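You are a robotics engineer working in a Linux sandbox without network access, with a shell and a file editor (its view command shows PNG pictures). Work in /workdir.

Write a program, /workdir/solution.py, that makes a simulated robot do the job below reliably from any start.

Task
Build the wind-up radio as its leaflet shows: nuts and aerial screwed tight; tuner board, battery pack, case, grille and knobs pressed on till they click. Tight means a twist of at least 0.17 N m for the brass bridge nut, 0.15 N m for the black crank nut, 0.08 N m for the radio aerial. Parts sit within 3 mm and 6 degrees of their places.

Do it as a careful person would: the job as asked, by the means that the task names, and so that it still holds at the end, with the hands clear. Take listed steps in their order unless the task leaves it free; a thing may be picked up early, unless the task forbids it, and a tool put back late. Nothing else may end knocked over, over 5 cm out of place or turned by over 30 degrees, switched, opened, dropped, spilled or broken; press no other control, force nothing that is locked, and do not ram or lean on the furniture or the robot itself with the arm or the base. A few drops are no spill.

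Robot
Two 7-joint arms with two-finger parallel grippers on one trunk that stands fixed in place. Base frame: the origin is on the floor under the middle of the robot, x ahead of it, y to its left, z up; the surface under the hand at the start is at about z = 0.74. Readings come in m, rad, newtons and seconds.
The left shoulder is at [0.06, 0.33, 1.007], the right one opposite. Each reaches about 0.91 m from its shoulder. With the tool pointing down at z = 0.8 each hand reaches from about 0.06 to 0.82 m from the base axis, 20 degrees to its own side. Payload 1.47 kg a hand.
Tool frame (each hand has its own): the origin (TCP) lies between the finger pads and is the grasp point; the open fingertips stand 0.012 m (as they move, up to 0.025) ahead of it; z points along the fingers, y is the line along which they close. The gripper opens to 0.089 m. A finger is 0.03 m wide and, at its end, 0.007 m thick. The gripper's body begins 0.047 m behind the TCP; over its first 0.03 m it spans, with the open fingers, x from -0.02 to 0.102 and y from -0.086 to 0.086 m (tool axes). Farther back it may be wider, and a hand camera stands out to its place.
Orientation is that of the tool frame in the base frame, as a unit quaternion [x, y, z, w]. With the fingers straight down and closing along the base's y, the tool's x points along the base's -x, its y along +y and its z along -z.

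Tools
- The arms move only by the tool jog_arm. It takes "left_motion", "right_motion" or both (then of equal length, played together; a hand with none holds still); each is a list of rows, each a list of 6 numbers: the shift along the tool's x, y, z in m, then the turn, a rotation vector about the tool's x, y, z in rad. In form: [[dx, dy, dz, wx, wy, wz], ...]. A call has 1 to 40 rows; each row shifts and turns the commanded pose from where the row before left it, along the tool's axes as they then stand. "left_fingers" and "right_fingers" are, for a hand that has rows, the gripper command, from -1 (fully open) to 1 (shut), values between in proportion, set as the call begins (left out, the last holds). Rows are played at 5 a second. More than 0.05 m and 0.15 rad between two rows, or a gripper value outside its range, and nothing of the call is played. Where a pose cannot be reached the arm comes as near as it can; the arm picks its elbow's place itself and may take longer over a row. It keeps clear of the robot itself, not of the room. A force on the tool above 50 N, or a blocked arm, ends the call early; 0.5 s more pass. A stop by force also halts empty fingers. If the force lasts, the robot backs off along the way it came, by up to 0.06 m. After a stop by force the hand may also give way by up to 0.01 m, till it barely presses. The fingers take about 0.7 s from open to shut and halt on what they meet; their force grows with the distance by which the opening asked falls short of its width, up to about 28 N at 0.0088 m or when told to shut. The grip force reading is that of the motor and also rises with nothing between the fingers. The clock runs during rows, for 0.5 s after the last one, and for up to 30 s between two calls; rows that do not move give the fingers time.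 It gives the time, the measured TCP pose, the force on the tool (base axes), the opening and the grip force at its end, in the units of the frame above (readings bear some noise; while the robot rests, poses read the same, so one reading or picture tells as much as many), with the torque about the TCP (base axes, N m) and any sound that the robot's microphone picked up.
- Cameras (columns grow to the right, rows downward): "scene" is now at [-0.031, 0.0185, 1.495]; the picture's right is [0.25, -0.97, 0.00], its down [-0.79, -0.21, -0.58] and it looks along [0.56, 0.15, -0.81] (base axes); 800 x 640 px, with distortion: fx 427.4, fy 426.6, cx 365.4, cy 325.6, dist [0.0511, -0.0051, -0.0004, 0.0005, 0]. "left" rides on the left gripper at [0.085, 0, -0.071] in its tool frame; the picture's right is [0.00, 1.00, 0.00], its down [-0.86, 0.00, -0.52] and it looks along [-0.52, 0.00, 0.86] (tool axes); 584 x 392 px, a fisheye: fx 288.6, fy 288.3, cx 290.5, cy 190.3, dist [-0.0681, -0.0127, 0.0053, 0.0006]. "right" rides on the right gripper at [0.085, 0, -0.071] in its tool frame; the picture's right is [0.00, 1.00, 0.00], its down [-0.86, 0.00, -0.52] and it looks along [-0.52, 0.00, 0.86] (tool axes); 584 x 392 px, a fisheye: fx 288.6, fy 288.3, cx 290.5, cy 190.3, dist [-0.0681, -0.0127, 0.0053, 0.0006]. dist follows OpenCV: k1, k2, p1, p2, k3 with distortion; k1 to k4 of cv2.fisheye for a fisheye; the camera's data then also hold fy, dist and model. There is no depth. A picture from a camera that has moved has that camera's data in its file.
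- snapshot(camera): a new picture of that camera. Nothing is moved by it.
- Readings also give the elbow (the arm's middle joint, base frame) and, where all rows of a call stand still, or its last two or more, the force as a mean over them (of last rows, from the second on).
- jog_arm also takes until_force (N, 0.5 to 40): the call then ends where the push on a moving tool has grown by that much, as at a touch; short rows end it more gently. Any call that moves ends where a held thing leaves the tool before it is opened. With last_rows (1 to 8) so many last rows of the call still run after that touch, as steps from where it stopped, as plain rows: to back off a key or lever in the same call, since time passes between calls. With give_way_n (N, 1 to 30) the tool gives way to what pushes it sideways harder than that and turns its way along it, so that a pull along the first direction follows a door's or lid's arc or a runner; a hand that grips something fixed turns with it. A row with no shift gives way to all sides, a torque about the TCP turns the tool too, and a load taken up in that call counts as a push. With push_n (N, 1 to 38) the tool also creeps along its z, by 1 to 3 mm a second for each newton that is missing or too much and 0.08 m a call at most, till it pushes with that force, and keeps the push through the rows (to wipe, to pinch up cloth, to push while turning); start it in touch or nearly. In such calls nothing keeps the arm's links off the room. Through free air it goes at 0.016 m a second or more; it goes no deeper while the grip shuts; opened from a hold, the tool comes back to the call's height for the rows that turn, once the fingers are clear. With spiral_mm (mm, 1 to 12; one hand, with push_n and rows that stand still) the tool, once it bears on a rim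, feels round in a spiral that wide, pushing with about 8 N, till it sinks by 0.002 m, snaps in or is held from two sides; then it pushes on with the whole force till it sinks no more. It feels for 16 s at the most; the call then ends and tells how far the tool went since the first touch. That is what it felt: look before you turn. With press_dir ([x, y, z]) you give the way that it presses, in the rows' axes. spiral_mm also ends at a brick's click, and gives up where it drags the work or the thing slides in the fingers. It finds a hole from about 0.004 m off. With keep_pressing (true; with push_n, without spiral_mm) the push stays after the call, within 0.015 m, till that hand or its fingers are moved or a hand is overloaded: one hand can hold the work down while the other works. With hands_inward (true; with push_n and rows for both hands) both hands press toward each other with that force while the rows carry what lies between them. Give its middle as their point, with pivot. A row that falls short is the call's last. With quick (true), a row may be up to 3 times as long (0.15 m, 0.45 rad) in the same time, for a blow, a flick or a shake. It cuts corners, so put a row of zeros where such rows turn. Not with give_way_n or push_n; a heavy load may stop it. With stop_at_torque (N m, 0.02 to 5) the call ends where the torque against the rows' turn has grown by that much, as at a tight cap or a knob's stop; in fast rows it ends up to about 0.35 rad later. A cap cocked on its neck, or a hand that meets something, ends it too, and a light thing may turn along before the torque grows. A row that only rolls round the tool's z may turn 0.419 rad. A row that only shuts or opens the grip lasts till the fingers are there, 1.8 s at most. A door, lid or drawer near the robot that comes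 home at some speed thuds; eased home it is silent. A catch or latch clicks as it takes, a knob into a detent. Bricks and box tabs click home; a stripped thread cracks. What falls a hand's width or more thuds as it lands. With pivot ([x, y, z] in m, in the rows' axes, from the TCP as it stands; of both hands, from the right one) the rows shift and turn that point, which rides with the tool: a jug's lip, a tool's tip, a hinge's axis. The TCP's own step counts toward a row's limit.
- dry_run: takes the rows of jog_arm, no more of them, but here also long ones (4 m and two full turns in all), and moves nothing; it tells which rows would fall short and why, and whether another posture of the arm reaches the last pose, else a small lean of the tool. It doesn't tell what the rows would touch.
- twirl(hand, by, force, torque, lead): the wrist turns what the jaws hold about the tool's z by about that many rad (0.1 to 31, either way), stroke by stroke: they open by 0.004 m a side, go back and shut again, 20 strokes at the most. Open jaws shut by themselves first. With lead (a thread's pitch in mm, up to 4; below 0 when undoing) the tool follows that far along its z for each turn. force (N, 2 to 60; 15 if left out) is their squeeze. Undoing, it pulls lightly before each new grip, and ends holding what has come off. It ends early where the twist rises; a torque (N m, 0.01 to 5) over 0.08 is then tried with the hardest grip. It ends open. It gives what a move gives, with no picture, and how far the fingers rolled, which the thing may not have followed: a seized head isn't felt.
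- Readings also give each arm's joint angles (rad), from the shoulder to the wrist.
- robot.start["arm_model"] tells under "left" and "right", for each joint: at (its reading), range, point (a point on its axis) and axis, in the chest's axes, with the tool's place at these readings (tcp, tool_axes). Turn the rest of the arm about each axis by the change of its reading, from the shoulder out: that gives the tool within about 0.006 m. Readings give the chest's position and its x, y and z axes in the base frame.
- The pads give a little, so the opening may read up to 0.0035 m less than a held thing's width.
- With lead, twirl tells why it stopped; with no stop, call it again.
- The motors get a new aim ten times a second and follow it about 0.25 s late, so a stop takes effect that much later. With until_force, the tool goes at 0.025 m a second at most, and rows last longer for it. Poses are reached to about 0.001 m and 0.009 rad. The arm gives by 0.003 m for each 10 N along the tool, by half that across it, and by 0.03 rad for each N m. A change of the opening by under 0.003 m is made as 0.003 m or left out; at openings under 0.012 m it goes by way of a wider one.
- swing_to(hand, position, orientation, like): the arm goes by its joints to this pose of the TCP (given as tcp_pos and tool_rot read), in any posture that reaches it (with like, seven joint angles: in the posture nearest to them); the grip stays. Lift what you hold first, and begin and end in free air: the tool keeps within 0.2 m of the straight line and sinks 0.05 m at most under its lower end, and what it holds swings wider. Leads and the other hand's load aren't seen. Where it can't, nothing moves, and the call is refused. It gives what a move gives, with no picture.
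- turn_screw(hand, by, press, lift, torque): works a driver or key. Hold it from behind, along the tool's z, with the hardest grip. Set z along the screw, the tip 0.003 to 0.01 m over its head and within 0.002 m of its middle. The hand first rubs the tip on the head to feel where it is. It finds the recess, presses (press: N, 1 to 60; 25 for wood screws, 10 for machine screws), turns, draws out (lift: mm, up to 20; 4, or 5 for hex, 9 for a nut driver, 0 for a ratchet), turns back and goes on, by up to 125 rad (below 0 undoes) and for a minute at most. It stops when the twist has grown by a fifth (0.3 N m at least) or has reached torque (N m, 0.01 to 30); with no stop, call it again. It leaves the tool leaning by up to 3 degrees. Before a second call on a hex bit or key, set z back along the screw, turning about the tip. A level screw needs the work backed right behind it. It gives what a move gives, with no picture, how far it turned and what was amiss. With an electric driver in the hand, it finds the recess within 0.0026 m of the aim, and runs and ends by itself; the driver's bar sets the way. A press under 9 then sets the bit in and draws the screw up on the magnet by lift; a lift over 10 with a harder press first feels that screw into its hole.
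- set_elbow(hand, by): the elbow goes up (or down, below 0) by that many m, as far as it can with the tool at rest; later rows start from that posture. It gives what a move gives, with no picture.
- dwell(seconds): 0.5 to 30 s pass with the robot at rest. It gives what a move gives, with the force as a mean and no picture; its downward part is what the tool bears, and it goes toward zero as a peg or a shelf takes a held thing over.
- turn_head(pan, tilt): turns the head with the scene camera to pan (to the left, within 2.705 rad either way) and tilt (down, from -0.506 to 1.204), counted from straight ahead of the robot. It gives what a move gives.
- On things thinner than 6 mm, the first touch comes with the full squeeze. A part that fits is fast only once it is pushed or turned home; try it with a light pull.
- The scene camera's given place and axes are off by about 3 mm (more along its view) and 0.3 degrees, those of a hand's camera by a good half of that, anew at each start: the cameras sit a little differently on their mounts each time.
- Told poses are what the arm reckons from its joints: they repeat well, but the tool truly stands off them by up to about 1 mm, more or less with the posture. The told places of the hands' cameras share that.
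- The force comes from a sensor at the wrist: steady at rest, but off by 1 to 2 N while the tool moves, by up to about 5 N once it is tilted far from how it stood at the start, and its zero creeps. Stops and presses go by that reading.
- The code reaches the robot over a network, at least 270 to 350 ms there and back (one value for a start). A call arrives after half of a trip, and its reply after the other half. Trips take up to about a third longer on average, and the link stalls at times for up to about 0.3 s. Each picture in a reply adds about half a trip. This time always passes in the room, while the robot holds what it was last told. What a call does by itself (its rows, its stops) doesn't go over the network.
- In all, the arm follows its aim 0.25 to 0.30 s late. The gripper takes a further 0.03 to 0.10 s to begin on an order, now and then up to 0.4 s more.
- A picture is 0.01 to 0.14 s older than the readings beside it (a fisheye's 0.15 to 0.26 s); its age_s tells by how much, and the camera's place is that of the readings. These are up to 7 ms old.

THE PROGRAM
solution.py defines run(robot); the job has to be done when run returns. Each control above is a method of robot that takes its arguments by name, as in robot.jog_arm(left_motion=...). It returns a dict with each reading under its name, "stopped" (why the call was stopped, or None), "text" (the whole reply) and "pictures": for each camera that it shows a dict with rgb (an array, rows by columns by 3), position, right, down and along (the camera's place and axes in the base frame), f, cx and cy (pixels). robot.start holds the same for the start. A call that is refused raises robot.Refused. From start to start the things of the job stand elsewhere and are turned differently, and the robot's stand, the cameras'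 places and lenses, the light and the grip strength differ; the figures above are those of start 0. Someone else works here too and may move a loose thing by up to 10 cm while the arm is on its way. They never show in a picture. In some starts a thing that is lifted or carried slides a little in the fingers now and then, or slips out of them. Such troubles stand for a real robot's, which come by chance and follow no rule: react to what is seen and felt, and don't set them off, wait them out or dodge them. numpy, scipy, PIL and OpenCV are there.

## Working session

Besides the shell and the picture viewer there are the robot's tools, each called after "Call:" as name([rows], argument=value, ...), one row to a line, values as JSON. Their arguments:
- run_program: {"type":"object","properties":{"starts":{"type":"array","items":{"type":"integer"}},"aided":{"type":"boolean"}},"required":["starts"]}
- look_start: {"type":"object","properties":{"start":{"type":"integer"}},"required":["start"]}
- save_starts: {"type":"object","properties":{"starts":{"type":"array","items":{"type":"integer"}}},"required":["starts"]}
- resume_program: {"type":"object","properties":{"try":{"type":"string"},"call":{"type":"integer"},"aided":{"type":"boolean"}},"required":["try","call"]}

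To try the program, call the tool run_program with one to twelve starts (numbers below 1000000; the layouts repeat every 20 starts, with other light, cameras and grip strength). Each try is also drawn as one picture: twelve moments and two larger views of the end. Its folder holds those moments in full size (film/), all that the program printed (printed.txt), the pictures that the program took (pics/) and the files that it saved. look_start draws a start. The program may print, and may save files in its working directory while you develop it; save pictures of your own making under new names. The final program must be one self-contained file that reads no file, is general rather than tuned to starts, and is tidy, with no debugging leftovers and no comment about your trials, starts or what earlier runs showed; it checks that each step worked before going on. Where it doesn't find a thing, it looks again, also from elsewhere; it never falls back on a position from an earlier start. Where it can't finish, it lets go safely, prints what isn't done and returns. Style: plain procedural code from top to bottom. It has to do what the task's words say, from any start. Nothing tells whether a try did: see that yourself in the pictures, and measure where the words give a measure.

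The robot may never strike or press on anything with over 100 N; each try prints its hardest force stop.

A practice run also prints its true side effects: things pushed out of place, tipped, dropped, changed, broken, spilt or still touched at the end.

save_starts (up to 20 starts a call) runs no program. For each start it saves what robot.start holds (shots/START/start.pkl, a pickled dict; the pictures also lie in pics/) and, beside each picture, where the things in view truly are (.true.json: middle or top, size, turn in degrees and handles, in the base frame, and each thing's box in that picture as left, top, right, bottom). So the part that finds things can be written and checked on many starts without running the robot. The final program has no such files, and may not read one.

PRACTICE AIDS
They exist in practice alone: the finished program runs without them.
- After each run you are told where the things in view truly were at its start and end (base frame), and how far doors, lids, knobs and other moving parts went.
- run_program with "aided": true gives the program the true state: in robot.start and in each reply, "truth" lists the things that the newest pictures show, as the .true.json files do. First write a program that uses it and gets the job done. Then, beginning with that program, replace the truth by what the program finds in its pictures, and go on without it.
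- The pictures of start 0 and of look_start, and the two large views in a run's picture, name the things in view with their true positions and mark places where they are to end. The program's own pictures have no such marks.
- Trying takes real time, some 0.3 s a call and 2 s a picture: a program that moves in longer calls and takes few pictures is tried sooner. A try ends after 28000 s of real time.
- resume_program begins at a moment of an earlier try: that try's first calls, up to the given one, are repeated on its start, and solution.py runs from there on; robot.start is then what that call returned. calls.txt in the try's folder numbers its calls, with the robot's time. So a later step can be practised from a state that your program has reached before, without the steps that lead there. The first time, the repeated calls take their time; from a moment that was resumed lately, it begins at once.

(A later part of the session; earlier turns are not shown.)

```bash
cd /workdir/w; cat src/h_work.py
```

```text
# ---------------------------------------------------------------------------------------------------- handling

CLOSE_REACHES = (10, 7, 5, 3, 2, 2)


def aligned(kind, pose, like):
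    """The pose, which for a round thing is spun to be as near as can be to the other one."""
    turn = (inverse(pose) @ like)[:2, :2]
    return pose @ frame(axes=rot([0, 0, np.arctan2(turn[1, 0] - turn[0, 1], np.trace(turn)) * (kind in ROUND)]))


def refit(job, thing, views, spread):
    """Fits a thing to new pictures, and notes how much of its edges and colours they show."""
    others = [other for other in job.things if other is not thing]
    for view in views:
        study(view, job.table, others)
    screens = screens_near(thing.kind, thing.pose, others)
    thing.pose, thing.share = fit(SHAPES[thing.kind], thing.pose, views, np.array(spread), screens, reaches=CLOSE_REACHES)
    thing.colour = colour(thing, views)


def feel(job, hand, start, goal, force=4.0, slow=0.006):
    """Moves straight to the goal, the last bit slowly, unless it meets something. Tells how far short it ended."""
    way, before = (goal - start)[:3, 3], tool(job, hand)
    near = shifted(goal, -unit(way) * min(slow, length(way)))
    follow(job, hand, start, straight(start, near, 0.02) + straight(near, goal, 2 * MM), until_force=force)
    return length(way) - (tool(job, hand) - before)[:3, 3] @ unit(way)


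def stand_off(thing, goal):
    """How far the tool has to back off from this pose for its fingertips to be clear of the thing."""
    hull = carry(inverse(goal) @ thing.pose, SKINS[thing.kind])
    return max(0.037 - hull[np.abs(hull[:, 0]) < 0.025, 2].min(initial=0.02), 0.018)


def withdraw(job, thing):
    """Opens the fingers and draws them back from the thing."""
    here = tool(job, thing.hand)
    set_fingers(job, thing.hand, thing.width + 2 * GAP)
    move(job, thing.hand, backed(here, stand_off(thing, here)), 0.015)


def pinch(job, thing, anyhow=False):
    """Shuts the fingers, and makes sure that they hold the thing; anyhow, it may turn to a narrower side as they shut."""
    set_fingers(job, thing.hand, 0)
    if anyhow and 3 * MM < opening(job, thing.hand) < thing.width - 5 * MM:
        thing.width = opening(job, thing.hand) + 1.5 * MM
    if abs(opening(job, thing.hand) - thing.width + 1.5 * MM) > 3.5 * MM:
        withdraw(job, thing)
        thing.sure = False
        raise Trouble(f"the fingers didn't close on the {thing.kind} as they should")


def take(job, thing, way):
    """Takes a thing up in the planned way, after a last look at it from just before the fingers."""
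    hand, grip, pose = way.hand, way.grip, way.pose
    thing.hand, thing.width, back = hand, way.width, stand_off(thing, pose @ grip)
    set_fingers(job, hand, thing.width + 2 * way.gap)
    travel(job, hand, backed(pose @ grip, back))
    view = photograph(job, hand)
    refit(job, thing, [view], [4 * MM, 4 * MM, 0.4 * MM, 0.005, 0.005, 0.08])
    goal = aligned(thing.kind, thing.pose, pose) @ grip
    if thing.share < 0.45 and not credible(thing, -0.5 - job.leniency) or length((goal - pose @ grip)[:3, 3]) > 5 * MM:
        thing.sure = False
        raise Trouble(f"the {thing.kind} isn't where it was")
    follow(job, hand, view.tool, [backed(goal, back - 6 * MM)])
    if feel(job, hand, backed(goal, back - 6 * MM), goal, 5.0) > 2.5 * MM:
        withdraw(job, thing)
        thing.sure = False
        raise Trouble(f"the fingers met something on their way to the {thing.kind}")
    error = inverse(tool(job, hand)) @ goal
    pinch(job, thing, way.gap < GAP)
    thing.in_hand = thing.gripped = frame(error[:3, 3] * [1, 0, 1], rot(rotvec(error) * [0, 1, 0])) @ inverse(grip)
    thing.pose, job.held = goal @ inverse(grip), thing
    move(job, hand, raised(tool(job, hand), 0.025), 0.009)


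def slides(view):
    """The ways in which a thing may slide and swivel between the fingers, in the tool's frame."""
    pads = np.array([0, 0, tip_reach(view.width) - 8 * MM])
    ways = itertools.product(range(-9, 10, 3), range(-6, 13, 3), np.arange(-3, 4) * 0.12)
    return np.array([shifted(turned(np.eye(4), [0, swivel, 0], pads), np.array([aside, 0, sink]) * MM)
                     for aside, sink, swivel in ways])


def strayed(thing, poses):
    """How unlikely it is that the held thing has come to sit at these poses in the hand."""
    shifts = length(placed(poses, MIDDLES[thing.kind][None])[:, 0] - middle(thing.kind, thing.gripped))
    return shifts / 0.02 + length(Rotation.from_matrix(poses[:, :3, :3] @ thing.gripped[:3, :3].T).as_rotvec()) / 0.5


def sight_load(job, view):
    """Notes how the held thing sits in the fingers, where it may have slid, and that it hides part of the view."""
    thing = job.held
    kind, start = thing.kind, view.tool @ thing.gripped
    study(view, job.table, [other for other in job.things if other is not thing])
    rays = evidence([view], middle(kind, start), RADII[kind] + 0.015, 2500)
    guesses = slides(view) @ thing.gripped
    gain, area = merits(kind, view.tool @ guesses, rays)
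    slid = view.tool @ guesses[(gain - 0.3 * area * strayed(thing, guesses)).argmax()]
    roll = 0.003 if kind in ROUND else 0.01
    firm, slack = [MM, 0.5 * MM, 0.5 * MM, 0.003, 0.012, roll], [2 * MM, 0.5 * MM, 3 * MM, 0.003, 0.08, roll]
    poses, shares = map(np.array, zip(*(
        fit(SHAPES[kind], guess, [view], np.array(spread), axes=view.tool[:3, :3], reaches=CLOSE_REACHES)
        for guess, spread in ((start, firm), (start, slack), (slid, slack)))))
    gain, area = merits(kind, poses, rays)
    scores = gain / (area.mean() + 1e-9) + 5 * shares - strayed(thing, inverse(view.tool) @ poses)
    best = (scores - [0, 0.4, 0.5]).argmax()
    thing.in_hand, thing.share = inverse(view.tool) @ poses[best], shares[best]
    if best:
        thing.gripped = thing.in_hand
    view.screens.append((SHAPES[kind], poses[best]))


def lay_down(job, pose):
    """Puts the held thing down in this pose."""
    thing = job.held
    travel(job, thing.hand, raised(pose, 0.025) @ inverse(thing.in_hand))
    view = photograph(job, thing.hand)
    sight_load(job, view)
    over = raised(pose, 0.02) @ inverse(thing.in_hand)
    follow(job, thing.hand, view.tool, straight(view.tool, over, 0.015))
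    feel(job, thing.hand, over, raised(over, -0.023), 3.0, 0.01)
    thing.pose, thing.sure, job.held = tool(job, thing.hand) @ thing.in_hand, False, None
    withdraw(job, thing)
    thing.pose = min(settled(thing.kind, thing.pose, [bottom(thing.kind, pose)]),
                     key=lambda rest: length(rotvec(rest @ inverse(thing.pose))))
    thing.sure = abs(pose[2, 2]) > 0.98 and thing.kind in SLANTS


def put_back(job):
    """Lays the held thing down as it lay before: on a free spot if it can lie there, else where it was taken."""
    thing = job.held
    pose, spots = thing.pose, free_spots(job, thing, thing.pose)
    if spots and (thing.kind in SLANTS or tilt(pose) > 0.2):
        grip = SimpleNamespace(poses=inverse(thing.in_hand)[None], widths=np.array([thing.width]), gap=GAP)
        here = tool(job, thing.hand) @ thing.in_hand
        lying, costs = laying_effort(job, thing.kind, grip, 0, here, pose[:3, :3], spots, terrain(job))
        costs = costs[HANDS.index(thing.hand)] + job.random.random(len(lying))
        if np.isfinite(costs.min()):
            pose = lying[costs.argmin()]
    lay_down(job, pose)


# ---------------------------------------------------------------------------------------------------- the radio


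def assembly(job):
    """The solids of the chassis and of all that sits on it, in its frame."""
    offsets = [(thing.kind, raised(thing.step.place, thing.height)[[0, 1, 2, 2], 3]) for thing in job.things if thing.step]
    return np.concatenate([SHAPES["chassis"], *(SHAPES[kind] + np.float32([0, *offset, 0, 0, 0]) for kind, offset in offsets)])


def place_radio(job, pose):
    job.chassis.pose = frame([*pose[:2, 3], TABLE], rot([0, 0, np.arctan2(pose[1, 0], pose[0, 0])]))
    for thing in job.things:
        if thing.step:
            thing.pose = job.chassis.pose @ raised(thing.step.place, thing.height)


def sight_radio(job, view):
    """Where the radio stands as this picture has it. The case in the hand hides it."""
    if job.held and job.held.kind == "case":
        return job.chassis.pose
    spread = np.array([3 * MM, 3 * MM, 0.5 * MM, 0.003, 0.003, 0.02])
    pose, job.chassis.share = max((fit(assembly(job), job.chassis.pose, [view], spread, reaches=reaches)
                                   for reaches in (CLOSE_REACHES, (24, 16, *CLOSE_REACHES))), key=lambda found: found[1])
    if job.chassis.share < 0.28:
        job.chassis.sure = False
        raise Trouble("the radio isn't where it was")
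    place_radio(job, pose)
    return pose


def find_radio(job):
    """Finds the radio anew."""
    kind = "case" if any(thing.kind == "case" and thing.step for thing in job.things) else "chassis"
    others = [thing for thing in job.things if thing is not job.chassis and not thing.step]
    views = look_round(job, job.chassis.pose[:3, 3] + 0.04 * UP, 0.32, 3)
    for view in views:
        study(view, job.table, others)
    nearby = length(GROUND - job.chassis.pose[:2, 3]) < 0.16
    claims = offers(kind, views, likely_places(kind, views, nearby, others, 2), others)
    pose, share = max((fit(assembly(job), start, views, FLAT, reaches=(12, 8, 6, 4, 3, 2))
                       for start in [job.chassis.pose, *(claim.pose for claim in claims)]), key=lambda found: found[1])
    if share < 0.28:
        raise Trouble("the radio wasn't found")
    place_radio(job, pose)
    job.chassis.sure = True


def best_tool(job, tools, hands, width, rise, without=None):
    """Of these poses of the tool, the number of that which one of these hands reaches best, and that hand."""
    ground = terrain(job, without)
    crowded = np.minimum(crowding(job, frame([0, 0, MM]) @ tools, width, ground),
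                         4 + crowding(job, frame([0, 0, 3 * MM]) @ tools, width, ground, 2 * MM))
    costs = np.array([crowded + 0.5 * (hand != job.busy)
                      + 0.15 * (3 - np.trace(tools[:, :3, :3] @ tool(job, hand)[:3, :3].T, axis1=1, axis2=2))
                      + sum(postures(job, hand, frame([0, 0, up]) @ tools, ground)[1] for up in (0, rise)) / 2
                      for hand in hands])
    if np.isinf(costs.min()):
        raise Trouble("no hand gets to the place on the radio")
    side, number = np.unravel_index(costs.argmin(), costs.shape)
    return number, hands[side]


def line_up(job, place, height):
    """Brings the held part, by sight, to this height over its place on the chassis."""
    thing = job.held
    for _ in range(4):
        view = photograph(job, thing.hand)
        sight_load(job, view)
        seat = frame((sight_radio(job, view) @ place)[:3, 3], job.chassis.pose[:3, :3] @ place[:3, :3])
        pose = view.tool @ thing.in_hand
        error = inverse(raised(seat, height)) @ pose
        if length(error[:2, 3]) < MM and length(rotvec(error)) < 0.02:
            break
        spare = max(min(error[2, 3], 2 * length(error[:2, 3]) - 4 * MM), 0)
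        goal = raised(seat, height + spare) @ inverse(thing.in_hand)
        follow(job, thing.hand, view.tool, straight(view.tool, goal, 0.015))
    else:
        view.tool = goal
    follow(job, thing.hand, view.tool, straight(view.tool, raised(seat, height - 2 * MM) @ inverse(thing.in_hand), 0.012))


def height_over(job, place):
    """How high the held part is over its place on the chassis."""
    return (tool(job, job.held.hand) @ job.held.in_hand)[2, 3] - TABLE - place[2, 3]


def push(job, hand, force, **options):
    """Pushes straight down with this force for a while."""
    down = -tool(job, hand)[2, :3]
    act(job, "jog_arm", **{f"{hand}_motion": [[0] * 6] * 6}, push_n=force, press_dir=down.tolist(), **options)


def lower_onto(job, step, feel_round):
    """Lowers the held part onto its place: lightly, then firmly, then maybe feeling round. Tells whether it got there."""
    hand, harder = job.held.hand, 0
    for _ in range(8):
        here, before = tool(job, hand), height_over(job, step.place)
        if harder == 0:
            feel(job, hand, here, raised(here, -2 * MM - before), slow=0.006)
        else:
            push(job, hand, 8, **({"spiral_mm": 3} if harder == 2 else {}))
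            push(job, hand, 1)
        height = height_over(job, step.place)
        if height < step.slack:
            return True
        harder = 0 if height < before - 1.5 * MM and (harder or height < step.entry - 3 * MM) else harder + 1
        if harder > 1 + feel_round:
            break
    return False


def put_in(job, step):
    """Sets the held part on its place."""
    thing = job.held
    for attempt in range(3):
        tools = seats(job, step) @ inverse(thing.in_hand)
        number, hand = best_tool(job, tools, [thing.hand], thing.width, step.entry + 0.025)
        travel(job, hand, raised(tools[number], step.entry + 0.025))
        line_up(job, step.place @ spins(step.kind)[number], step.entry + 6 * MM)
        down, height = lower_onto(job, step, feel_round=attempt > 0), height_over(job, step.place)
        upside_down = height < {"battery": 4 * MM, "brass nut": 2 * MM}.get(step.kind, -1)
        if job.clicked or down and not upside_down:
            thing.step, thing.height, thing.fast, job.held = step, max(height, 0), False, None
            return place_radio(job, job.chassis.pose)
        move(job, hand, raised(tool(job, hand), step.entry + 0.025 - height), 0.008)
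        if upside_down:
            over = turned(np.eye(4), [np.pi, 0, 0], MIDDLES[step.kind])
            thing.pose, thing.in_hand, thing.gripped = thing.pose @ over, thing.in_hand @ over, thing.gripped @ over
            raise Trouble(f"the {step.kind} met nothing that takes it, so it is upside down")
    job.chassis.sure = False
    raise Trouble(f"the {thing.kind} didn't go onto its place")


def come_to(job, thing, hand, way, width, short=0.0):
    """Brings the hand, by sight, to a part on the radio: to this pose in the chassis' frame, or so much short of it.

    Gives that pose in the base frame."""
    thing.hand, thing.width, back = hand, width, stand_off(thing, job.chassis.pose @ way)
    set_fingers(job, hand, width + 2 * GAP * (short == 0))
    travel(job, hand, backed(job.chassis.pose @ way, back))
    view = photograph(job, hand)
    goal = frame((sight_radio(job, view) @ way)[:3, 3], (job.chassis.pose @ way)[:3, :3])
    follow(job, hand, view.tool, [backed(goal, back - 6 * MM)])
    if feel(job, hand, backed(goal, back - 6 * MM), backed(goal, short)) > 2.5 * MM + short:
        withdraw(job, thing)
        thing.sure = False
        raise Trouble(f"the fingers met something on their way to the {thing.kind}")
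    return goal


def inspect(job, thing):
    """Looks whether a part that was let go is on its place. If one picture leaves a doubt, it takes more."""
    views = [photograph(job, thing.hand)]
    seat = sight_radio(job, views[0]) @ thing.step.place
    for least, leeway in ((1.5, 0), (0.5, 3 * MM)):
        thing.pose = raised(seat, thing.height)
        refit(job, thing, views, [0.3 * MM, 0.3 * MM, 4 * MM, 0.005, 0.005, 0.05])
        error = inverse(seat) @ thing.pose
        if (thing.colour + 5 * thing.share > least and error[2, 3] < thing.step.slack + leeway
                and (thing.kind in ROUND or abs(rotvec(error)[2]) < 0.08)):
            thing.sure = True
            return place_radio(job, job.chassis.pose)
        if not leeway:
            views = look_round(job, middle(thing.kind, seat), 0.13 + RADII[thing.kind], 3)
    thing.step, thing.sure = None, False
    raise Trouble(f"the {thing.kind} doesn't sit on its place")


# ---------------------------------------------------------------------------------------------------- making fast

# Where the fingertips press on a part (mm), and the opening for that. On the tuner they stand on its two shafts.
TOPS = {"battery": (0, 0, 49.8, 0), "tuner": (0, 4, 61.3, 38.5), "case": (0, 16.5, 78, 0), "knob": (0, 0, 15.8, 0),
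        "grille": (0, 0, 12.8, 0)}
TWISTS = {"brass nut": 0.17, "black nut": 0.15, "aerial": 0.08}
# Grips for turning, in the part's frame, with the tool's origin on its axis, and their widths. The aerial's rod is
# too thin for the full twist, so it is finished by its collar, with the hand leaning past the rod.
TURNING = {"brass nut": (frame([0, 0, 0.03], pointing(0)), 0.024), "black nut": (frame([0, 0, 0.031], pointing(0)), 0.0246),
           "aerial": (frame([0, 0, 0.074], pointing(0)), 0.0056)}
COLLAR = (frame([0, 0, 0.042], pointing(0, -0.61)), 0.0154)
TURNS = {"brass nut": 7.2, "black nut": 7.2, "aerial": 4.4}
NUDGES = np.linspace(-0.25, 0.25, 6)


def press_home(job, hand, gap, force):
    """Goes slowly down, by the gap and by as much as the arm may give, till the push has grown to this force."""
    move(job, hand, raised(tool(job, hand), -gap - 0.8 * MM * force), 1.5 * MM, until_force=force)


def press_on_top(job, thing):
    """Presses on a part with the fingertips."""
    x, y, z, width = np.array(TOPS[thing.kind]) * MM
    top = frame([x, y, z + tip_reach(width)], pointing(np.pi / 2))
    turns = spins(thing.kind) if thing.kind in ROUND else np.eye(4)[None]
    ways = thing.step.place @ np.concatenate([turns @ top, turns @ top @ frame(axes=rot(np.pi * UP))])
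    number, hand = best_tool(job, job.chassis.pose @ ways, HANDS, width, 0.06, thing)
    goal = come_to(job, thing, hand, ways[number], width, thing.step.slack)
    press_home(job, hand, thing.step.slack, 37)
    move(job, hand, raised(goal, 0.025), 0.01)
    set_fingers(job, hand, 0.05)


def press(job, thing, in_fingers):
    """Presses a part home till it clicks: first as it is held, then with the fingertips and more force."""
    if in_fingers:
        if not job.clicked:
            press_home(job, thing.hand, thing.height, 26)
        thing.height = 0.0
        withdraw(job, thing)
    for _ in range(3):
        if not job.clicked:
            inspect(job, thing)
            press_on_top(job, thing)
    place_radio(job, job.chassis.pose)
    thing.fast = job.clicked
    if not thing.fast:
        thing.step, thing.sure = None, False
        raise Trouble(f"the {thing.kind} didn't click")


def best_arc(job, thing, grip, width, widest):
    """For turning a part on the radio by this grip: the hand, its middle pose in the chassis' frame, and how far it
    may turn to either side, at most by so many twelfths of a half turn."""
    ways, ground, arcs = thing.step.place @ spins(thing.kind) @ grip, terrain(job, thing), []
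    tools = job.chassis.pose @ ways
    room, over = crowding(job, tools, width, ground), frame(0.04 * UP) @ backed(tools, stand_off(thing, tools[0]))
    for hand in HANDS:
        joints, strain = postures(job, hand, tools, ground)
        leap = np.abs(joints - np.roll(joints, 1, 0))[:, 4:].max(1) > 0.9
        cost = np.where(leap, np.inf, room + strain)
        coming = np.minimum(postures(job, hand, over, ground)[1], 8) + 0.5 * (hand != job.busy)
        coming += 0.3 * job.random.random(len(ways))
        for half in range(1, widest + 1):
            worst = np.max([np.roll(cost, by) for by in range(-half, half + 1)], 0) + coming + 6 / half
            arcs.append((worst.min(), hand, ways[worst.argmin()], half * np.pi / 12))
    cost, *arc = min(arcs, key=lambda arc: arc[0])
    if np.isinf(cost):
        raise Trouble(f"no hand has room to turn the {thing.kind}")
    return arc


def clockwise(pose, angle):
    return turned(pose, -angle * UP, pose[:3, 3])


def roll_to(job, hand, centre, angle, width=None, **options):
    """Sets the fingers, if a width is given, and turns the hand till it stands this far clockwise of the centre pose.

    Gives the twist against a clockwise turn that the wrist then reads."""
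    before = rotvec(centre @ inverse(tool(job, hand)))[2]
    start = clockwise(centre, before)
    poses = straight(start, clockwise(centre, angle), yaw=before - angle, turn=0.41 if centre[2, 2] < -0.999 else 0.14)
    follow(job, hand, start, [start] * (width is not None) + poses, width, **options)
    return job.reading[f"{hand}_ft_torque"][2]


def take_hold(job, thing, grip, width, widest):
    """Sets open fingers about a part that is to be turned. Gives the tool's pose, and its play to either side."""
    hand, way, half = best_arc(job, thing, grip, width, widest)
    centre = come_to(job, thing, hand, way, width)
    while half > 0.3 and not in_reach(job, hand, centre, [clockwise(centre, side * half) for side in (-1, 0, 1)]):
        half -= np.pi / 12
    return centre, half


def wind(job, thing, centre, half):
    """Runs a part down, stroke by stroke, till the twist rises or the thread must be at its end."""
    for _ in range(int(TURNS[thing.kind] * np.pi / half) + 1):
        roll_to(job, thing.hand, centre, -half, thing.width + 2 * GAP)
        roll_to(job, thing.hand, centre, half, 0, stop_at_torque=0.18)
        if job.reading["stopped"]:
            break
    thing.height = 0.0
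    place_radio(job, job.chassis.pose)


def tighten(job, thing, centre):
    """Turns on in small nudges, for as long as the part resists. Tells whether more than the twist that is asked for
    was felt again and again. What the wrist reads with open fingers is taken off."""
    hand, wanted, twists = thing.hand, TWISTS[thing.kind], []
    for _ in range(6):
        idle = [roll_to(job, hand, centre, angle, thing.width + 2 * GAP) for angle in NUDGES[[-1, 0]]]
        pinch(job, thing)
        for angle, zero in zip(NUDGES[1:], np.linspace(*idle[::-1], len(NUDGES))[1:]):
            twists.append(roll_to(job, hand, centre, angle) - zero)
            if sum(twist > wanted for twist in twists) >= 4:
                return True
        if len(twists) >= 10 and max(twists[-10:]) < 0.5 * wanted:
            break
    return False


def screw(job, thing, in_fingers):
    """Runs a part down its thread and tightens it."""
    if in_fingers:
        withdraw(job, thing)
        inspect(job, thing)
    centre, half = take_hold(job, thing, *TURNING[thing.kind], 6)
    wind(job, thing, centre, half)
    if thing.kind == "aerial":
        withdraw(job, thing)
        centre, _ = take_hold(job, thing, *COLLAR, 1)
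    tight = tighten(job, thing, centre)
    withdraw(job, thing)
    inspect(job, thing)
    thing.fast = tight
```

```bash
cd /workdir/w; cat src/e_arm.py src/i_run.py
```

```text
# ---------------------------------------------------------------------------------------------------- the arms

HANDS = ("left", "right")
SHOULDERS = {"left": np.array([0.06, 0.33, 1.007]), "right": np.array([0.06, -0.33, 1.007])}
MIRRORED = {"left": np.array([-1, 1, -1, 1, -1, 1, -1]), "right": np.ones(7)}
JOINT_LIMITS = np.array([[-2.95, -0.75, -2.95, 0.1, -2.95, -1.55, -2.95], [2.95, 1.95, 2.95, 3.0, 2.95, 3.0, 2.95]])
UPPER_ARM, FOREARM, WRIST = (0.293, 0.0525), (0.3425, 0.0775), (0.2469, 0.076)
ARM_RADII = np.array([0.1, 0.09, 0.08, 0.08])
NEAREST_WALL = -0.44
OPEN = 0.0888
GAP = 5 * MM


class Trouble(Exception):
    """Something didn't go as planned, so that the program has to look and plan afresh."""


def pointing(yaw, lean=0.0):
    """The tool's axes with its camera on the side of yaw, and the fingers leaning from straight down toward it."""
    return rot([0, 0, yaw]) @ rot([0, -lean, 0]) @ np.diag([1.0, -1.0, -1.0])


def dot(first, second):
    return np.einsum("...i,...i->...", first, second)


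def excess(first, second):
    return np.maximum(first - second, 0)


def postures(job, hand, tools, ground, rolls=59):
    """The easiest joint angles for each pose of the tool, and their strain (inf where the arm can't get there).

    For each angle of the last joint the others follow in closed form."""
    roll = np.linspace(-2.9, 2.9, rolls)
    x, y, z, place = (tools[:, None, :3, i] for i in range(4))
    crank = np.sin(roll)[:, None] * y - np.cos(roll)[:, None] * x
    hinge = np.cross(z, crank)
    reach = place + WRIST[1] * crank - WRIST[0] * z - SHOULDERS[hand]
    span, way = length(reach), unit(reach)
    upper, lower = np.hypot(*UPPER_ARM), np.hypot(*FOREARM)
    bend = np.arccos(np.clip((span ** 2 - upper ** 2 - lower ** 2) / (2 * upper * lower), -1, 1))
    rise = np.arctan2(lower * np.sin(bend), upper + lower * np.cos(bend))
    first = rise + np.arctan2(*UPPER_ARM[::-1])
    second = bend - rise + np.arctan2(*FOREARM[::-1])
    across = hinge - dot(way, hinge)[..., None] * way
    swivel = -dot(way, hinge) / (np.tan(second) * length(across) + 1e-12)
    below = np.cross(way, unit(across))
    below *= np.where(below[..., 2:] > 0, -1, 1) * np.sqrt(1 - np.clip(swivel, -1, 1) ** 2)[..., None]
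    inward = np.clip(swivel, -1, 1)[..., None] * unit(across) + below
    pivot = np.cross(way, inward)
    upper_axis = np.cos(first)[..., None] * way - np.sin(first)[..., None] * inward
    lower_axis = np.cos(second)[..., None] * way + np.sin(second)[..., None] * inward
    twist = np.arctan2(pivot[..., 2], -np.cross(pivot, upper_axis)[..., 2])
    side = np.where(np.abs(twist) > np.pi / 2, -1, 1)
    joints = np.stack([np.arctan2(side * upper_axis[..., 1], side * upper_axis[..., 0]),
                       side * np.arccos(np.clip(upper_axis[..., 2], -1, 1)), np.arctan(np.tan(twist)), first + second,
                       np.arctan2(-dot(hinge, np.cross(pivot, lower_axis)), dot(hinge, pivot)),
                       np.arctan2(-dot(crank, lower_axis), dot(z, lower_axis)), roll + 0 * span], -1)
    elbow = SHOULDERS[hand] + upper * (np.cos(rise)[..., None] * way - np.sin(rise)[..., None] * inward)
    wrist = SHOULDERS[hand] + reach
    apart = np.minimum(length((wrist - SHOULDERS[hand] * [1, -1, 1])[..., :2]) - 0.22,
                       length(wrist[..., :2] + [0.05, 0]) - 0.15)
    room = arm_room(job, elbow, wrist, lower_axis, ground)
    possible = (np.abs(swivel) < 1) & (span < upper + lower - 0.012) & (apart > 0) & (room > 0) & (overrun(joints) < 0).all(-1)
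    strain = (2 * pivot[..., 2] ** 2 + 0.15 * joints[..., 4] ** 2 + 1.5 * excess(np.abs(joints[..., 4]), 1.3)
              + 2 * np.clip(-joints[..., 5], 0, 0.5) + 6 * excess(np.abs(roll), 2.4) ** 2 + (excess(span, 0.595) / 0.025) ** 2
              + (excess(0.3, span) / 0.05) ** 2 + 80 * excess(0.015, room) + 50 * excess(0.08, apart))
    strain = np.where(possible, strain, np.inf)
    return joints[np.arange(len(tools)), strain.argmin(1)] * MIRRORED[hand], strain.min(1)


def overrun(joints):
    """How far each joint is beyond its limits (below 0 within them)."""
    return np.maximum(JOINT_LIMITS[0] - joints, joints - JOINT_LIMITS[1])


def limb(job, hand, joints):
    """The tool's pose at these joint angles, a point on each joint's axis, and these axes."""
    model = job.arm_model[hand]
    moved, points, axes = frame(job.reading["chest position"]), [], []
    for point, axis, change in zip(np.array(model["point"]), unit(np.array(model["axis"])), joints - model["at"]):
        points.append(carry(moved, point))
        axes.append(moved[:3, :3] @ axis)
        moved = moved @ turned(np.eye(4), axis * change, point)
    return moved @ frame(model["tcp"], np.transpose(model["tool_axes"])), np.array(points), np.array(axes)


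def track(job, hand, joints, poses):
    """The angles that the joints go through, from these on, as the tool follows the poses. The arm makes each step
    with the least motion, sparing the joints that are near their ends, so its elbow wanders."""
    way = [np.array(joints)]
    for pose in np.repeat(poses, 2, 0):
        here, points, axes = limb(job, hand, way[-1])
        ease = 1 / (1 + np.array([4, 0, 4, 0, 4, 0, 4]) * excess(np.abs(way[-1]), 2.2) ** 2)
        slopes = np.hstack([np.cross(axes, here[:3, 3] - points), axes]).T * ease
        error = np.concatenate([(pose - here)[:3, 3], rotvec(pose @ inverse(here))])
        way.append(way[-1] + ease * (slopes.T @ np.linalg.solve(slopes @ slopes.T + 1e-4 * np.eye(6), error)))
    return np.array(way[::2])


def terrain(job, without=None):
    """The heights of all that stands about, widened by 2, 7 and 16 mm for the hand and by its radius for the arm."""
    top = heights([thing for thing in job.things if thing is not without and thing is not job.held])
    return [widened(top, margin * MM) for margin in (2, 7, 16)] + [cv2.dilate(top, np.ones((51, 51)))]


def above(field, points):
    return points[..., 2] - field[cells(points)]


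def arm_room(job, elbow, wrist, forearm, ground):
    """How far the arm stays from the wall beside the table, and from what stands on the table."""
    points = np.stack([elbow, wrist - FOREARM[0] * forearm, wrist - FOREARM[0] / 3 * forearm, wrist], -2)
    return (np.minimum(points[..., 1] - job.wall, above(ground[3], points) + 0.01) - ARM_RADII).min(-1)


def passable(job, hand, way, ground):
    """Whether the arm can go through these joint angles without coming too near anything or its joints' ends, or
    nearer than it began."""
    _, points, axes = map(np.array, zip(*(limb(job, hand, joints) for joints in way)))
    room = arm_room(job, points[:, 3], points[:, 5], axes[:, 4] * MIRRORED[hand][4], ground)
    beyond = overrun(way * MIRRORED[hand])
    return room.min() > min(room[0], 0) - 4 * MM and (beyond < excess(beyond[0], 0) + 0.08).all()


def lattice(solids, step):
    """Points all over the faces of these blocks."""
    points = []
    for _, x, y, z0, z1, a, b, _ in solids:
        low, high = np.array([x - a, y - b, z0]), np.array([x + a, y + b, z1])
        grid = np.stack(np.meshgrid(*(np.linspace(0, 1, int(size / step) + 2) for size in high - low)), -1).reshape(-1, 3)
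        points.append(low + grid[(grid % 1 == 0).any(1)] * (high - low))
    return np.concatenate(points)


@functools.cache
def hand_points(width, gap=GAP):
    """Points on the fingers, from where they hold this width to where they have let it go, and on the rest of the hand."""
    half, tip, gap = width / MM / 2, tip_reach(width) / MM, gap / MM
    tips = [solid for side in (-1, 1) for solid in (
        block("black", 29.4, 7.8 + gap, tip - 38, tip, y=side * (half + 3.9 + gap / 2)),
        block("black", 20, 0, tip - 38, tip - 13, y=side * (half + gap + 12.5)))]
    rest = [block("black", 24, 2 * (half + gap + 20), -47, tip - 40), block("black", 24, 2 * (half + gap + 50), -80, tip - 55),
            block("white", 42, 106, -110, -47), block("white", 78, 104, -170, -110), block("white", 90, 90, -250, -170),
            block("black", 20, 28, -125, -75, x=-48), block("black", 36, 46, -110, -57, x=84),
            block("black", 46, 40, -170, -90, x=43)]
    rest = lattice(rest, 14 * MM)
    return lattice(tips, 6.5 * MM), rest[(np.abs(rest[:, 1]) > width / 2) | (rest[:, 2] < -46 * MM)]


def skin(solids):
    """Points on the solids' edges, and all over their flat faces."""
    return np.concatenate([edges(solids, 10 * MM)[0], *(lattice([solid], 20 * MM) for solid in solids if solid[0])])


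SKINS = {kind: skin(solids) for kind, solids in SHAPES.items()}


def placed(poses, points):
    return points @ poses[:, :3, :3].transpose(0, 2, 1) + poses[:, None, :3, 3]


def crowding(job, tools, width, ground, gap=GAP):
    """For each pose of the tool, how near the hand comes to other things: 0 if not at all, inf if it would touch."""
    tips, rest = (placed(tools, points) for points in hand_points(width, gap))
    touching = (above(ground[0], tips).min(1) < 0.9 * MM) | (above(ground[1], rest).min(1) < 4 * MM)
    return np.where(touching | (rest[..., 1].min(1) < job.wall + 0.015), np.inf,
                    0.8 * (above(ground[1], tips).min(1) < 0) + 0.3 * (above(ground[2], tips).min(1) < 0)
                    + 0.6 * (above(ground[2], rest).min(1) < 9 * MM))


def act(job, control, **arguments):
    """Works one of the robot's controls and notes the readings."""
    job.reading.update(getattr(job.robot, control)(**arguments))
    for sound in re.findall(r"\b(snap|click|pop)\b", job.reading["text"]):
        job.clicked = sound != "pop"
    if "right forearm leant" in job.reading["text"]:
        job.wall = min(job.wall + 0.015, NEAREST_WALL)
    if job.held and opening(job, job.held.hand) < job.held.width / 2:
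        thing, job.held = job.held, None
        pose = tool(job, thing.hand) @ thing.in_hand
        thing.pose, thing.sure = raised(pose, TABLE - bottom(thing.kind, pose)), False
        raise Trouble(f"the {thing.kind} slipped out of the fingers")


def tool(job, hand):
    return frame(job.reading[f"{hand}_tcp_pos"], Rotation.from_quat(job.reading[f"{hand}_tool_rot"]).as_matrix())


def angles(job, hand):
    return np.array(job.reading[f"{hand}_joint angles"])


def opening(job, hand):
    return job.reading[f"{hand}_grip_width"]


def straight(start, end, step=0.04, yaw=0.0, turn=0.13):
    """Poses on the straight way from start to end, without the start, at most a step and a turn apart. Of the whole
    turn, yaw is made about the vertical."""
    way, rest = (end - start)[:3, 3], rotvec(rot(-yaw * UP) @ end[:3, :3] @ start[:3, :3].T)
    count = int(max(length(way) / step, length(rest + yaw * UP) / turn)) + 1
    return [frame(start[:3, 3] + share * way, rot(share * yaw * UP) @ rot(share * rest) @ start[:3, :3])
            for share in np.arange(1, count + 1) / count]


def jog_rows(start, poses):
    steps = [inverse(before) @ after for before, after in zip([start, *poses], poses)]
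    return np.array([[*step[:3, 3], *rotvec(step)] for step in steps]).tolist()


def follow(job, hand, start, poses, width=None, **options):
    """Moves the hand, which stands at start, through the poses; width sets the fingers as it begins."""
    if width is not None:
        options[f"{hand}_fingers"] = float(np.clip(1 - 2 * width / OPEN, -1, 1))
    for first in range(0, len(poses), 40):
        act(job, "jog_arm", **{f"{hand}_motion": jog_rows(start, poses)[first:first + 40]}, **options)
        if job.reading["stopped"]:
            return False
    return True


def move(job, hand, goal, step=0.04, **options):
    """Moves the hand straight to the pose. Tells whether nothing stopped it."""
    return follow(job, hand, tool(job, hand), straight(tool(job, hand), goal, step), **options)


def set_fingers(job, hand, width):
    follow(job, hand, np.eye(4), [np.eye(4)], width)


def in_reach(job, hand, start, poses):
    return "short" not in job.robot.dry_run(**{f"{hand}_motion": jog_rows(start, poses)})["text"]


def arrived(job, hand, goal):
    error = inverse(goal) @ tool(job, hand)
    return length(error[:3, 3]) < 6 * MM and length(rotvec(error)) < 0.05


def outline(job, hand, tools):
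    """Points on the hand and its load at these poses of the tool."""
    points = [*hand_points(round(opening(job, hand), 2), 0.0)]
    if job.held and job.held.hand == hand:
        points.append(carry(job.held.in_hand, SKINS[job.held.kind]))
    return placed(np.array(tools), np.concatenate(points))


def headroom(job, hand, tools, ground):
    """How far the hand and its load stay above everything at these poses of the tool (0 if they come near the wall)."""
    points = outline(job, hand, tools)
    return above(ground[2], points).min() * (points[..., 1].min() > job.wall + 0.012)


def glide(job, hand, goal, ground):
    """Takes the hand up, straight across as low as is clear, and down to the goal. Tells whether the arm can."""
    here = tool(job, hand)
    turn = (goal @ inverse(here))[:2, :2]
    shortest = np.arctan2(turn[1, 0] - turn[0, 1], np.trace(turn))
    for yaw in (shortest, shortest - np.copysign(2 * np.pi, shortest)):
        for height in min(here[2, 3], goal[2, 3]) + np.arange(0, 0.3, 0.015):
            start, end = (raised(pose, max(height - pose[2, 3], 0)) for pose in (here, goal))
            way = [start, *straight(start, end, yaw=yaw)]
            if headroom(job, hand, way, ground) > 0.012:
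                break
        else:
            continue
        way = straight(here, start) + way[1:] + straight(end, goal)
        if (max(pose[2, 2] for pose in way) < -0.3 and passable(job, hand, track(job, hand, angles(job, hand), way), ground)
                and in_reach(job, hand, here, way[:-1][::len(way) // 39 + 1] + way[-1:])):
            follow(job, hand, here, way)
            return arrived(job, hand, goal)
    return False


def perch(job, hand, pose, extra, ground):
    """The pose raised till the hand may sink in a swing and still pass over the parts, and drawn in to be in reach."""
    tops = [carry(thing.pose, HULLS[thing.kind])[:, 2].max() for thing in job.things if thing.kind != "leaflet"]
    rise = max(max(tops, default=TABLE) + 0.06 - outline(job, hand, [pose])[..., 2].min(), 0) + extra
    inward, shares = unit((SHOULDERS[hand] - pose[:3, 3]) * [1, 1, 0]), np.linspace(0, 0.9, 7)
    poses = np.array([shifted(pose, rise * (UP + share * inward)) for share in shares])
    return poses[(np.minimum(postures(job, hand, poses, ground)[1], 99) + 3 * shares).argmin()]


def legs(tools):
    """The numbers of the poses at which a swing through these poses is broken, so that each leg is nearly straight."""
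    places, ends = tools[:, :3, 3], [0]
    for last in range(2, len(places)):
        leg = places[ends[-1]:last + 1]
        stray = length(leg[:, None] - np.linspace(leg[0], leg[-1], 20)).min(1).max()
        if stray > 0.16 or leg[:, 2].min() < leg[[0, -1], 2].min() - 0.035:
            ends.append(last - 1)
    return ends[1:] + [len(places) - 1]


def ascent(pose, top):
    """Poses on the way from a pose to its perch: straight up at first, then slanting."""
    halfway = raised(pose, (top - pose)[2, 3] / 2)
    return straight(pose, halfway) + straight(halfway, top)


def swing(job, hand, goal, ground):
    """Takes the hand up till the way is clear, by its joints over the goal, and down to it."""
    here = tool(job, hand)
    (final,), (strain,) = postures(job, hand, goal[None], ground, 233)
    for extra in np.arange(0, 0.25, 0.04) if np.isfinite(strain) else []:
        start, end = (perch(job, hand, pose, extra * (pose[2, 3] < 1.1), ground) for pose in (here, goal))
        up, down = track(job, hand, angles(job, hand), ascent(here, start)), track(job, hand, final, ascent(goal, end))[::-1]
        way = np.linspace(up[-1], down[0], 21)
        tools = np.array([limb(job, hand, joints)[0] for joints in way])
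        if headroom(job, hand, tools, ground) > 0.04 and passable(job, hand, np.concatenate([up, way, down]), ground):
            break
    else:
        return False
    if not arrived(job, hand, start):
        follow(job, hand, here, ascent(here, start))
    tools[-1] = end
    try:
        for number in legs(tools):
            act(job, "swing_to", hand=hand, position=tools[number, :3, 3].tolist(),
                orientation=Rotation.from_matrix(tools[number, :3, :3]).as_quat().tolist(), like=way[number].tolist())
            if job.reading["stopped"] or np.abs(angles(job, hand) - way[number]).max() > 0.6:
                return False
    except job.robot.Refused:
        return False
    return arrived(job, hand, goal) or arrived(job, hand, end) and glide(job, hand, goal, ground)


PARKED = {"left": frame([0.2, 0.6, 1.12], pointing(1.1)), "right": frame([0.44, -0.31, 1.35], pointing(0, 0.75))}
READY = {"left": np.array([0.45, 0.3, TABLE]), "right": np.array([0.45, -0.18, TABLE])}


def park(job, hand):
    if not arrived(job, hand, PARKED[hand]):
        travel(job, hand, PARKED[hand], make_way=False)


def wayside(job, hand, ground, scatter):
    """A pose in free air before the robot, from which the hand gets to most places; with scatter, one near it."""
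    shift, yaw = scatter * job.random.uniform([-0.03, -0.15, 0], [0.15, 0.05, 0]), scatter * job.random.uniform(-1.5, 1.5)
    pose = frame(READY[hand] + shift * [1, 1 if hand == "left" else -1, 1], pointing(yaw))
    return perch(job, hand, pose, 0 if job.held else 0.12, ground)


def travel(job, hand, goal, make_way=True):
    """Takes the hand through free air to the goal, once the other one is out of the way. A load is kept low.

    If there is no direct way, it tries from other places."""
    if make_way:
        park(job, HANDS[hand == "left"])
        job.busy = hand
    ground = terrain(job)
    near = length((goal - tool(job, hand))[:3, 3]) < 0.12 and length(rotvec(goal @ inverse(tool(job, hand)))) < 0.6
    ways = (glide, swing) if near or job.held else (swing, glide)
    for attempt in range(5 if np.isfinite(postures(job, hand, goal[None], ground)[1][0]) else 1):
        stops = [wayside(job, hand, ground, attempt > 1), goal] if attempt else [goal]
        if all(any(way(job, hand, stop, ground) for way in ways) for stop in stops):
            return
    raise Trouble("the hand found no way")


# ---------------------------------------------------------------------------------------------------- the job

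PATIENCE = 1500


def new_job(robot):
    return SimpleNamespace(robot=robot, reading=dict(robot.start), arm_model=robot.start["arm_model"], things=[], held=None,
                           chassis=None, clicked=False, wall=-0.45, offsets={hand: np.zeros(3) for hand in HANDS}, busy="left",
                           failures=[], leniency=0.0, random=np.random.default_rng(0))


def seated(job, step):
    return next((thing for thing in job.things if thing.step is step), None)


def is_done(job, step):
    return bool(seated(job, step) and seated(job, step).fast)


def tidy_up(job):
    """After trouble: lays a load down, and finds the radio again if it may have moved."""
    if job.held:
        put_back(job)
    if not job.chassis.sure:
        find_radio(job)


def fetch(job, step):
    """Takes a part for this step, laying it down afresh till it is held as it goes in."""
    for _ in range(4):
        thing = find(job, step.kind)
        way = plan(job, thing, step)
        job.failures.append((way.hand, way.pose @ way.grip))
        take(job, thing, way)
        if way.laying is None:
            return thing
        lay_down(job, way.laying)
        job.failures = []
    raise Trouble(f"the {step.kind} still lies badly")


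def work_on(job, step):
    """Takes a step of the leaflet from wherever it stands to its end."""
    thing = seated(job, step)
    in_fingers = thing is None
    if in_fingers:
        thing = fetch(job, step)
        put_in(job, step)
    elif not job.clicked:
        look_round(job, middle(thing.kind, thing.pose), 0.13 + RADII[thing.kind], 1)
        thing.hand = job.busy
        inspect(job, thing)
    if step.finish == "press":
        press(job, thing, in_fingers)
    elif step.finish == "screw":
        screw(job, thing, in_fingers)
    else:
        if in_fingers:
            withdraw(job, thing)
            inspect(job, thing)
        thing.fast = True


def carry_out(job, step):
    """Tries a step till it is done. Tells whether it is."""
    job.failures, job.leniency, job.clicked, begun = [], 0.0, False, job.reading["t"]
    for attempt in range(14):
        try:
            tidy_up(job)
            doubtful = [thing for thing in loose(job) if thing.kind == step.kind and dubious(thing)]
            if doubtful and attempt % 4 == 3:
                look_elsewhere(job, doubtful[0])
            work_on(job, step)
        except (Trouble, job.robot.Refused) as trouble:
            print(f"{step.kind}: {trouble}")
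        if is_done(job, step) or job.reading["t"] > begun + PATIENCE:
            break
    return is_done(job, step)


def take_stock(job):
    """Finds the things on the table. Tells whether the chassis is among them."""
    for attempt in range(3):
        try:
            views = survey(job, attempt)
            find_furnishings(job, views)
            find_parts(job, views, job.open_ground)
            return True
        except (Trouble, job.robot.Refused) as trouble:
            print(trouble)
    return False


def leave(job):
    """Puts down what is still held, and takes the hands away from the table."""
    for _ in range(3):
        try:
            if job.held:
                put_back(job)
            for hand in sorted(HANDS, key=lambda hand: hand != job.busy):
                park(job, hand)
            return
        except (Trouble, job.robot.Refused) as trouble:
            print(trouble)


def run(robot):
    job = new_job(robot)
    if take_stock(job):
        for step in STEPS:
            if not carry_out(job, step):
                break
    leave(job)
    undone = [step.kind for step in STEPS if not is_done(job, step)]
    print("Not done: " + ", ".join(undone) if undone else "The radio is built.")
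```

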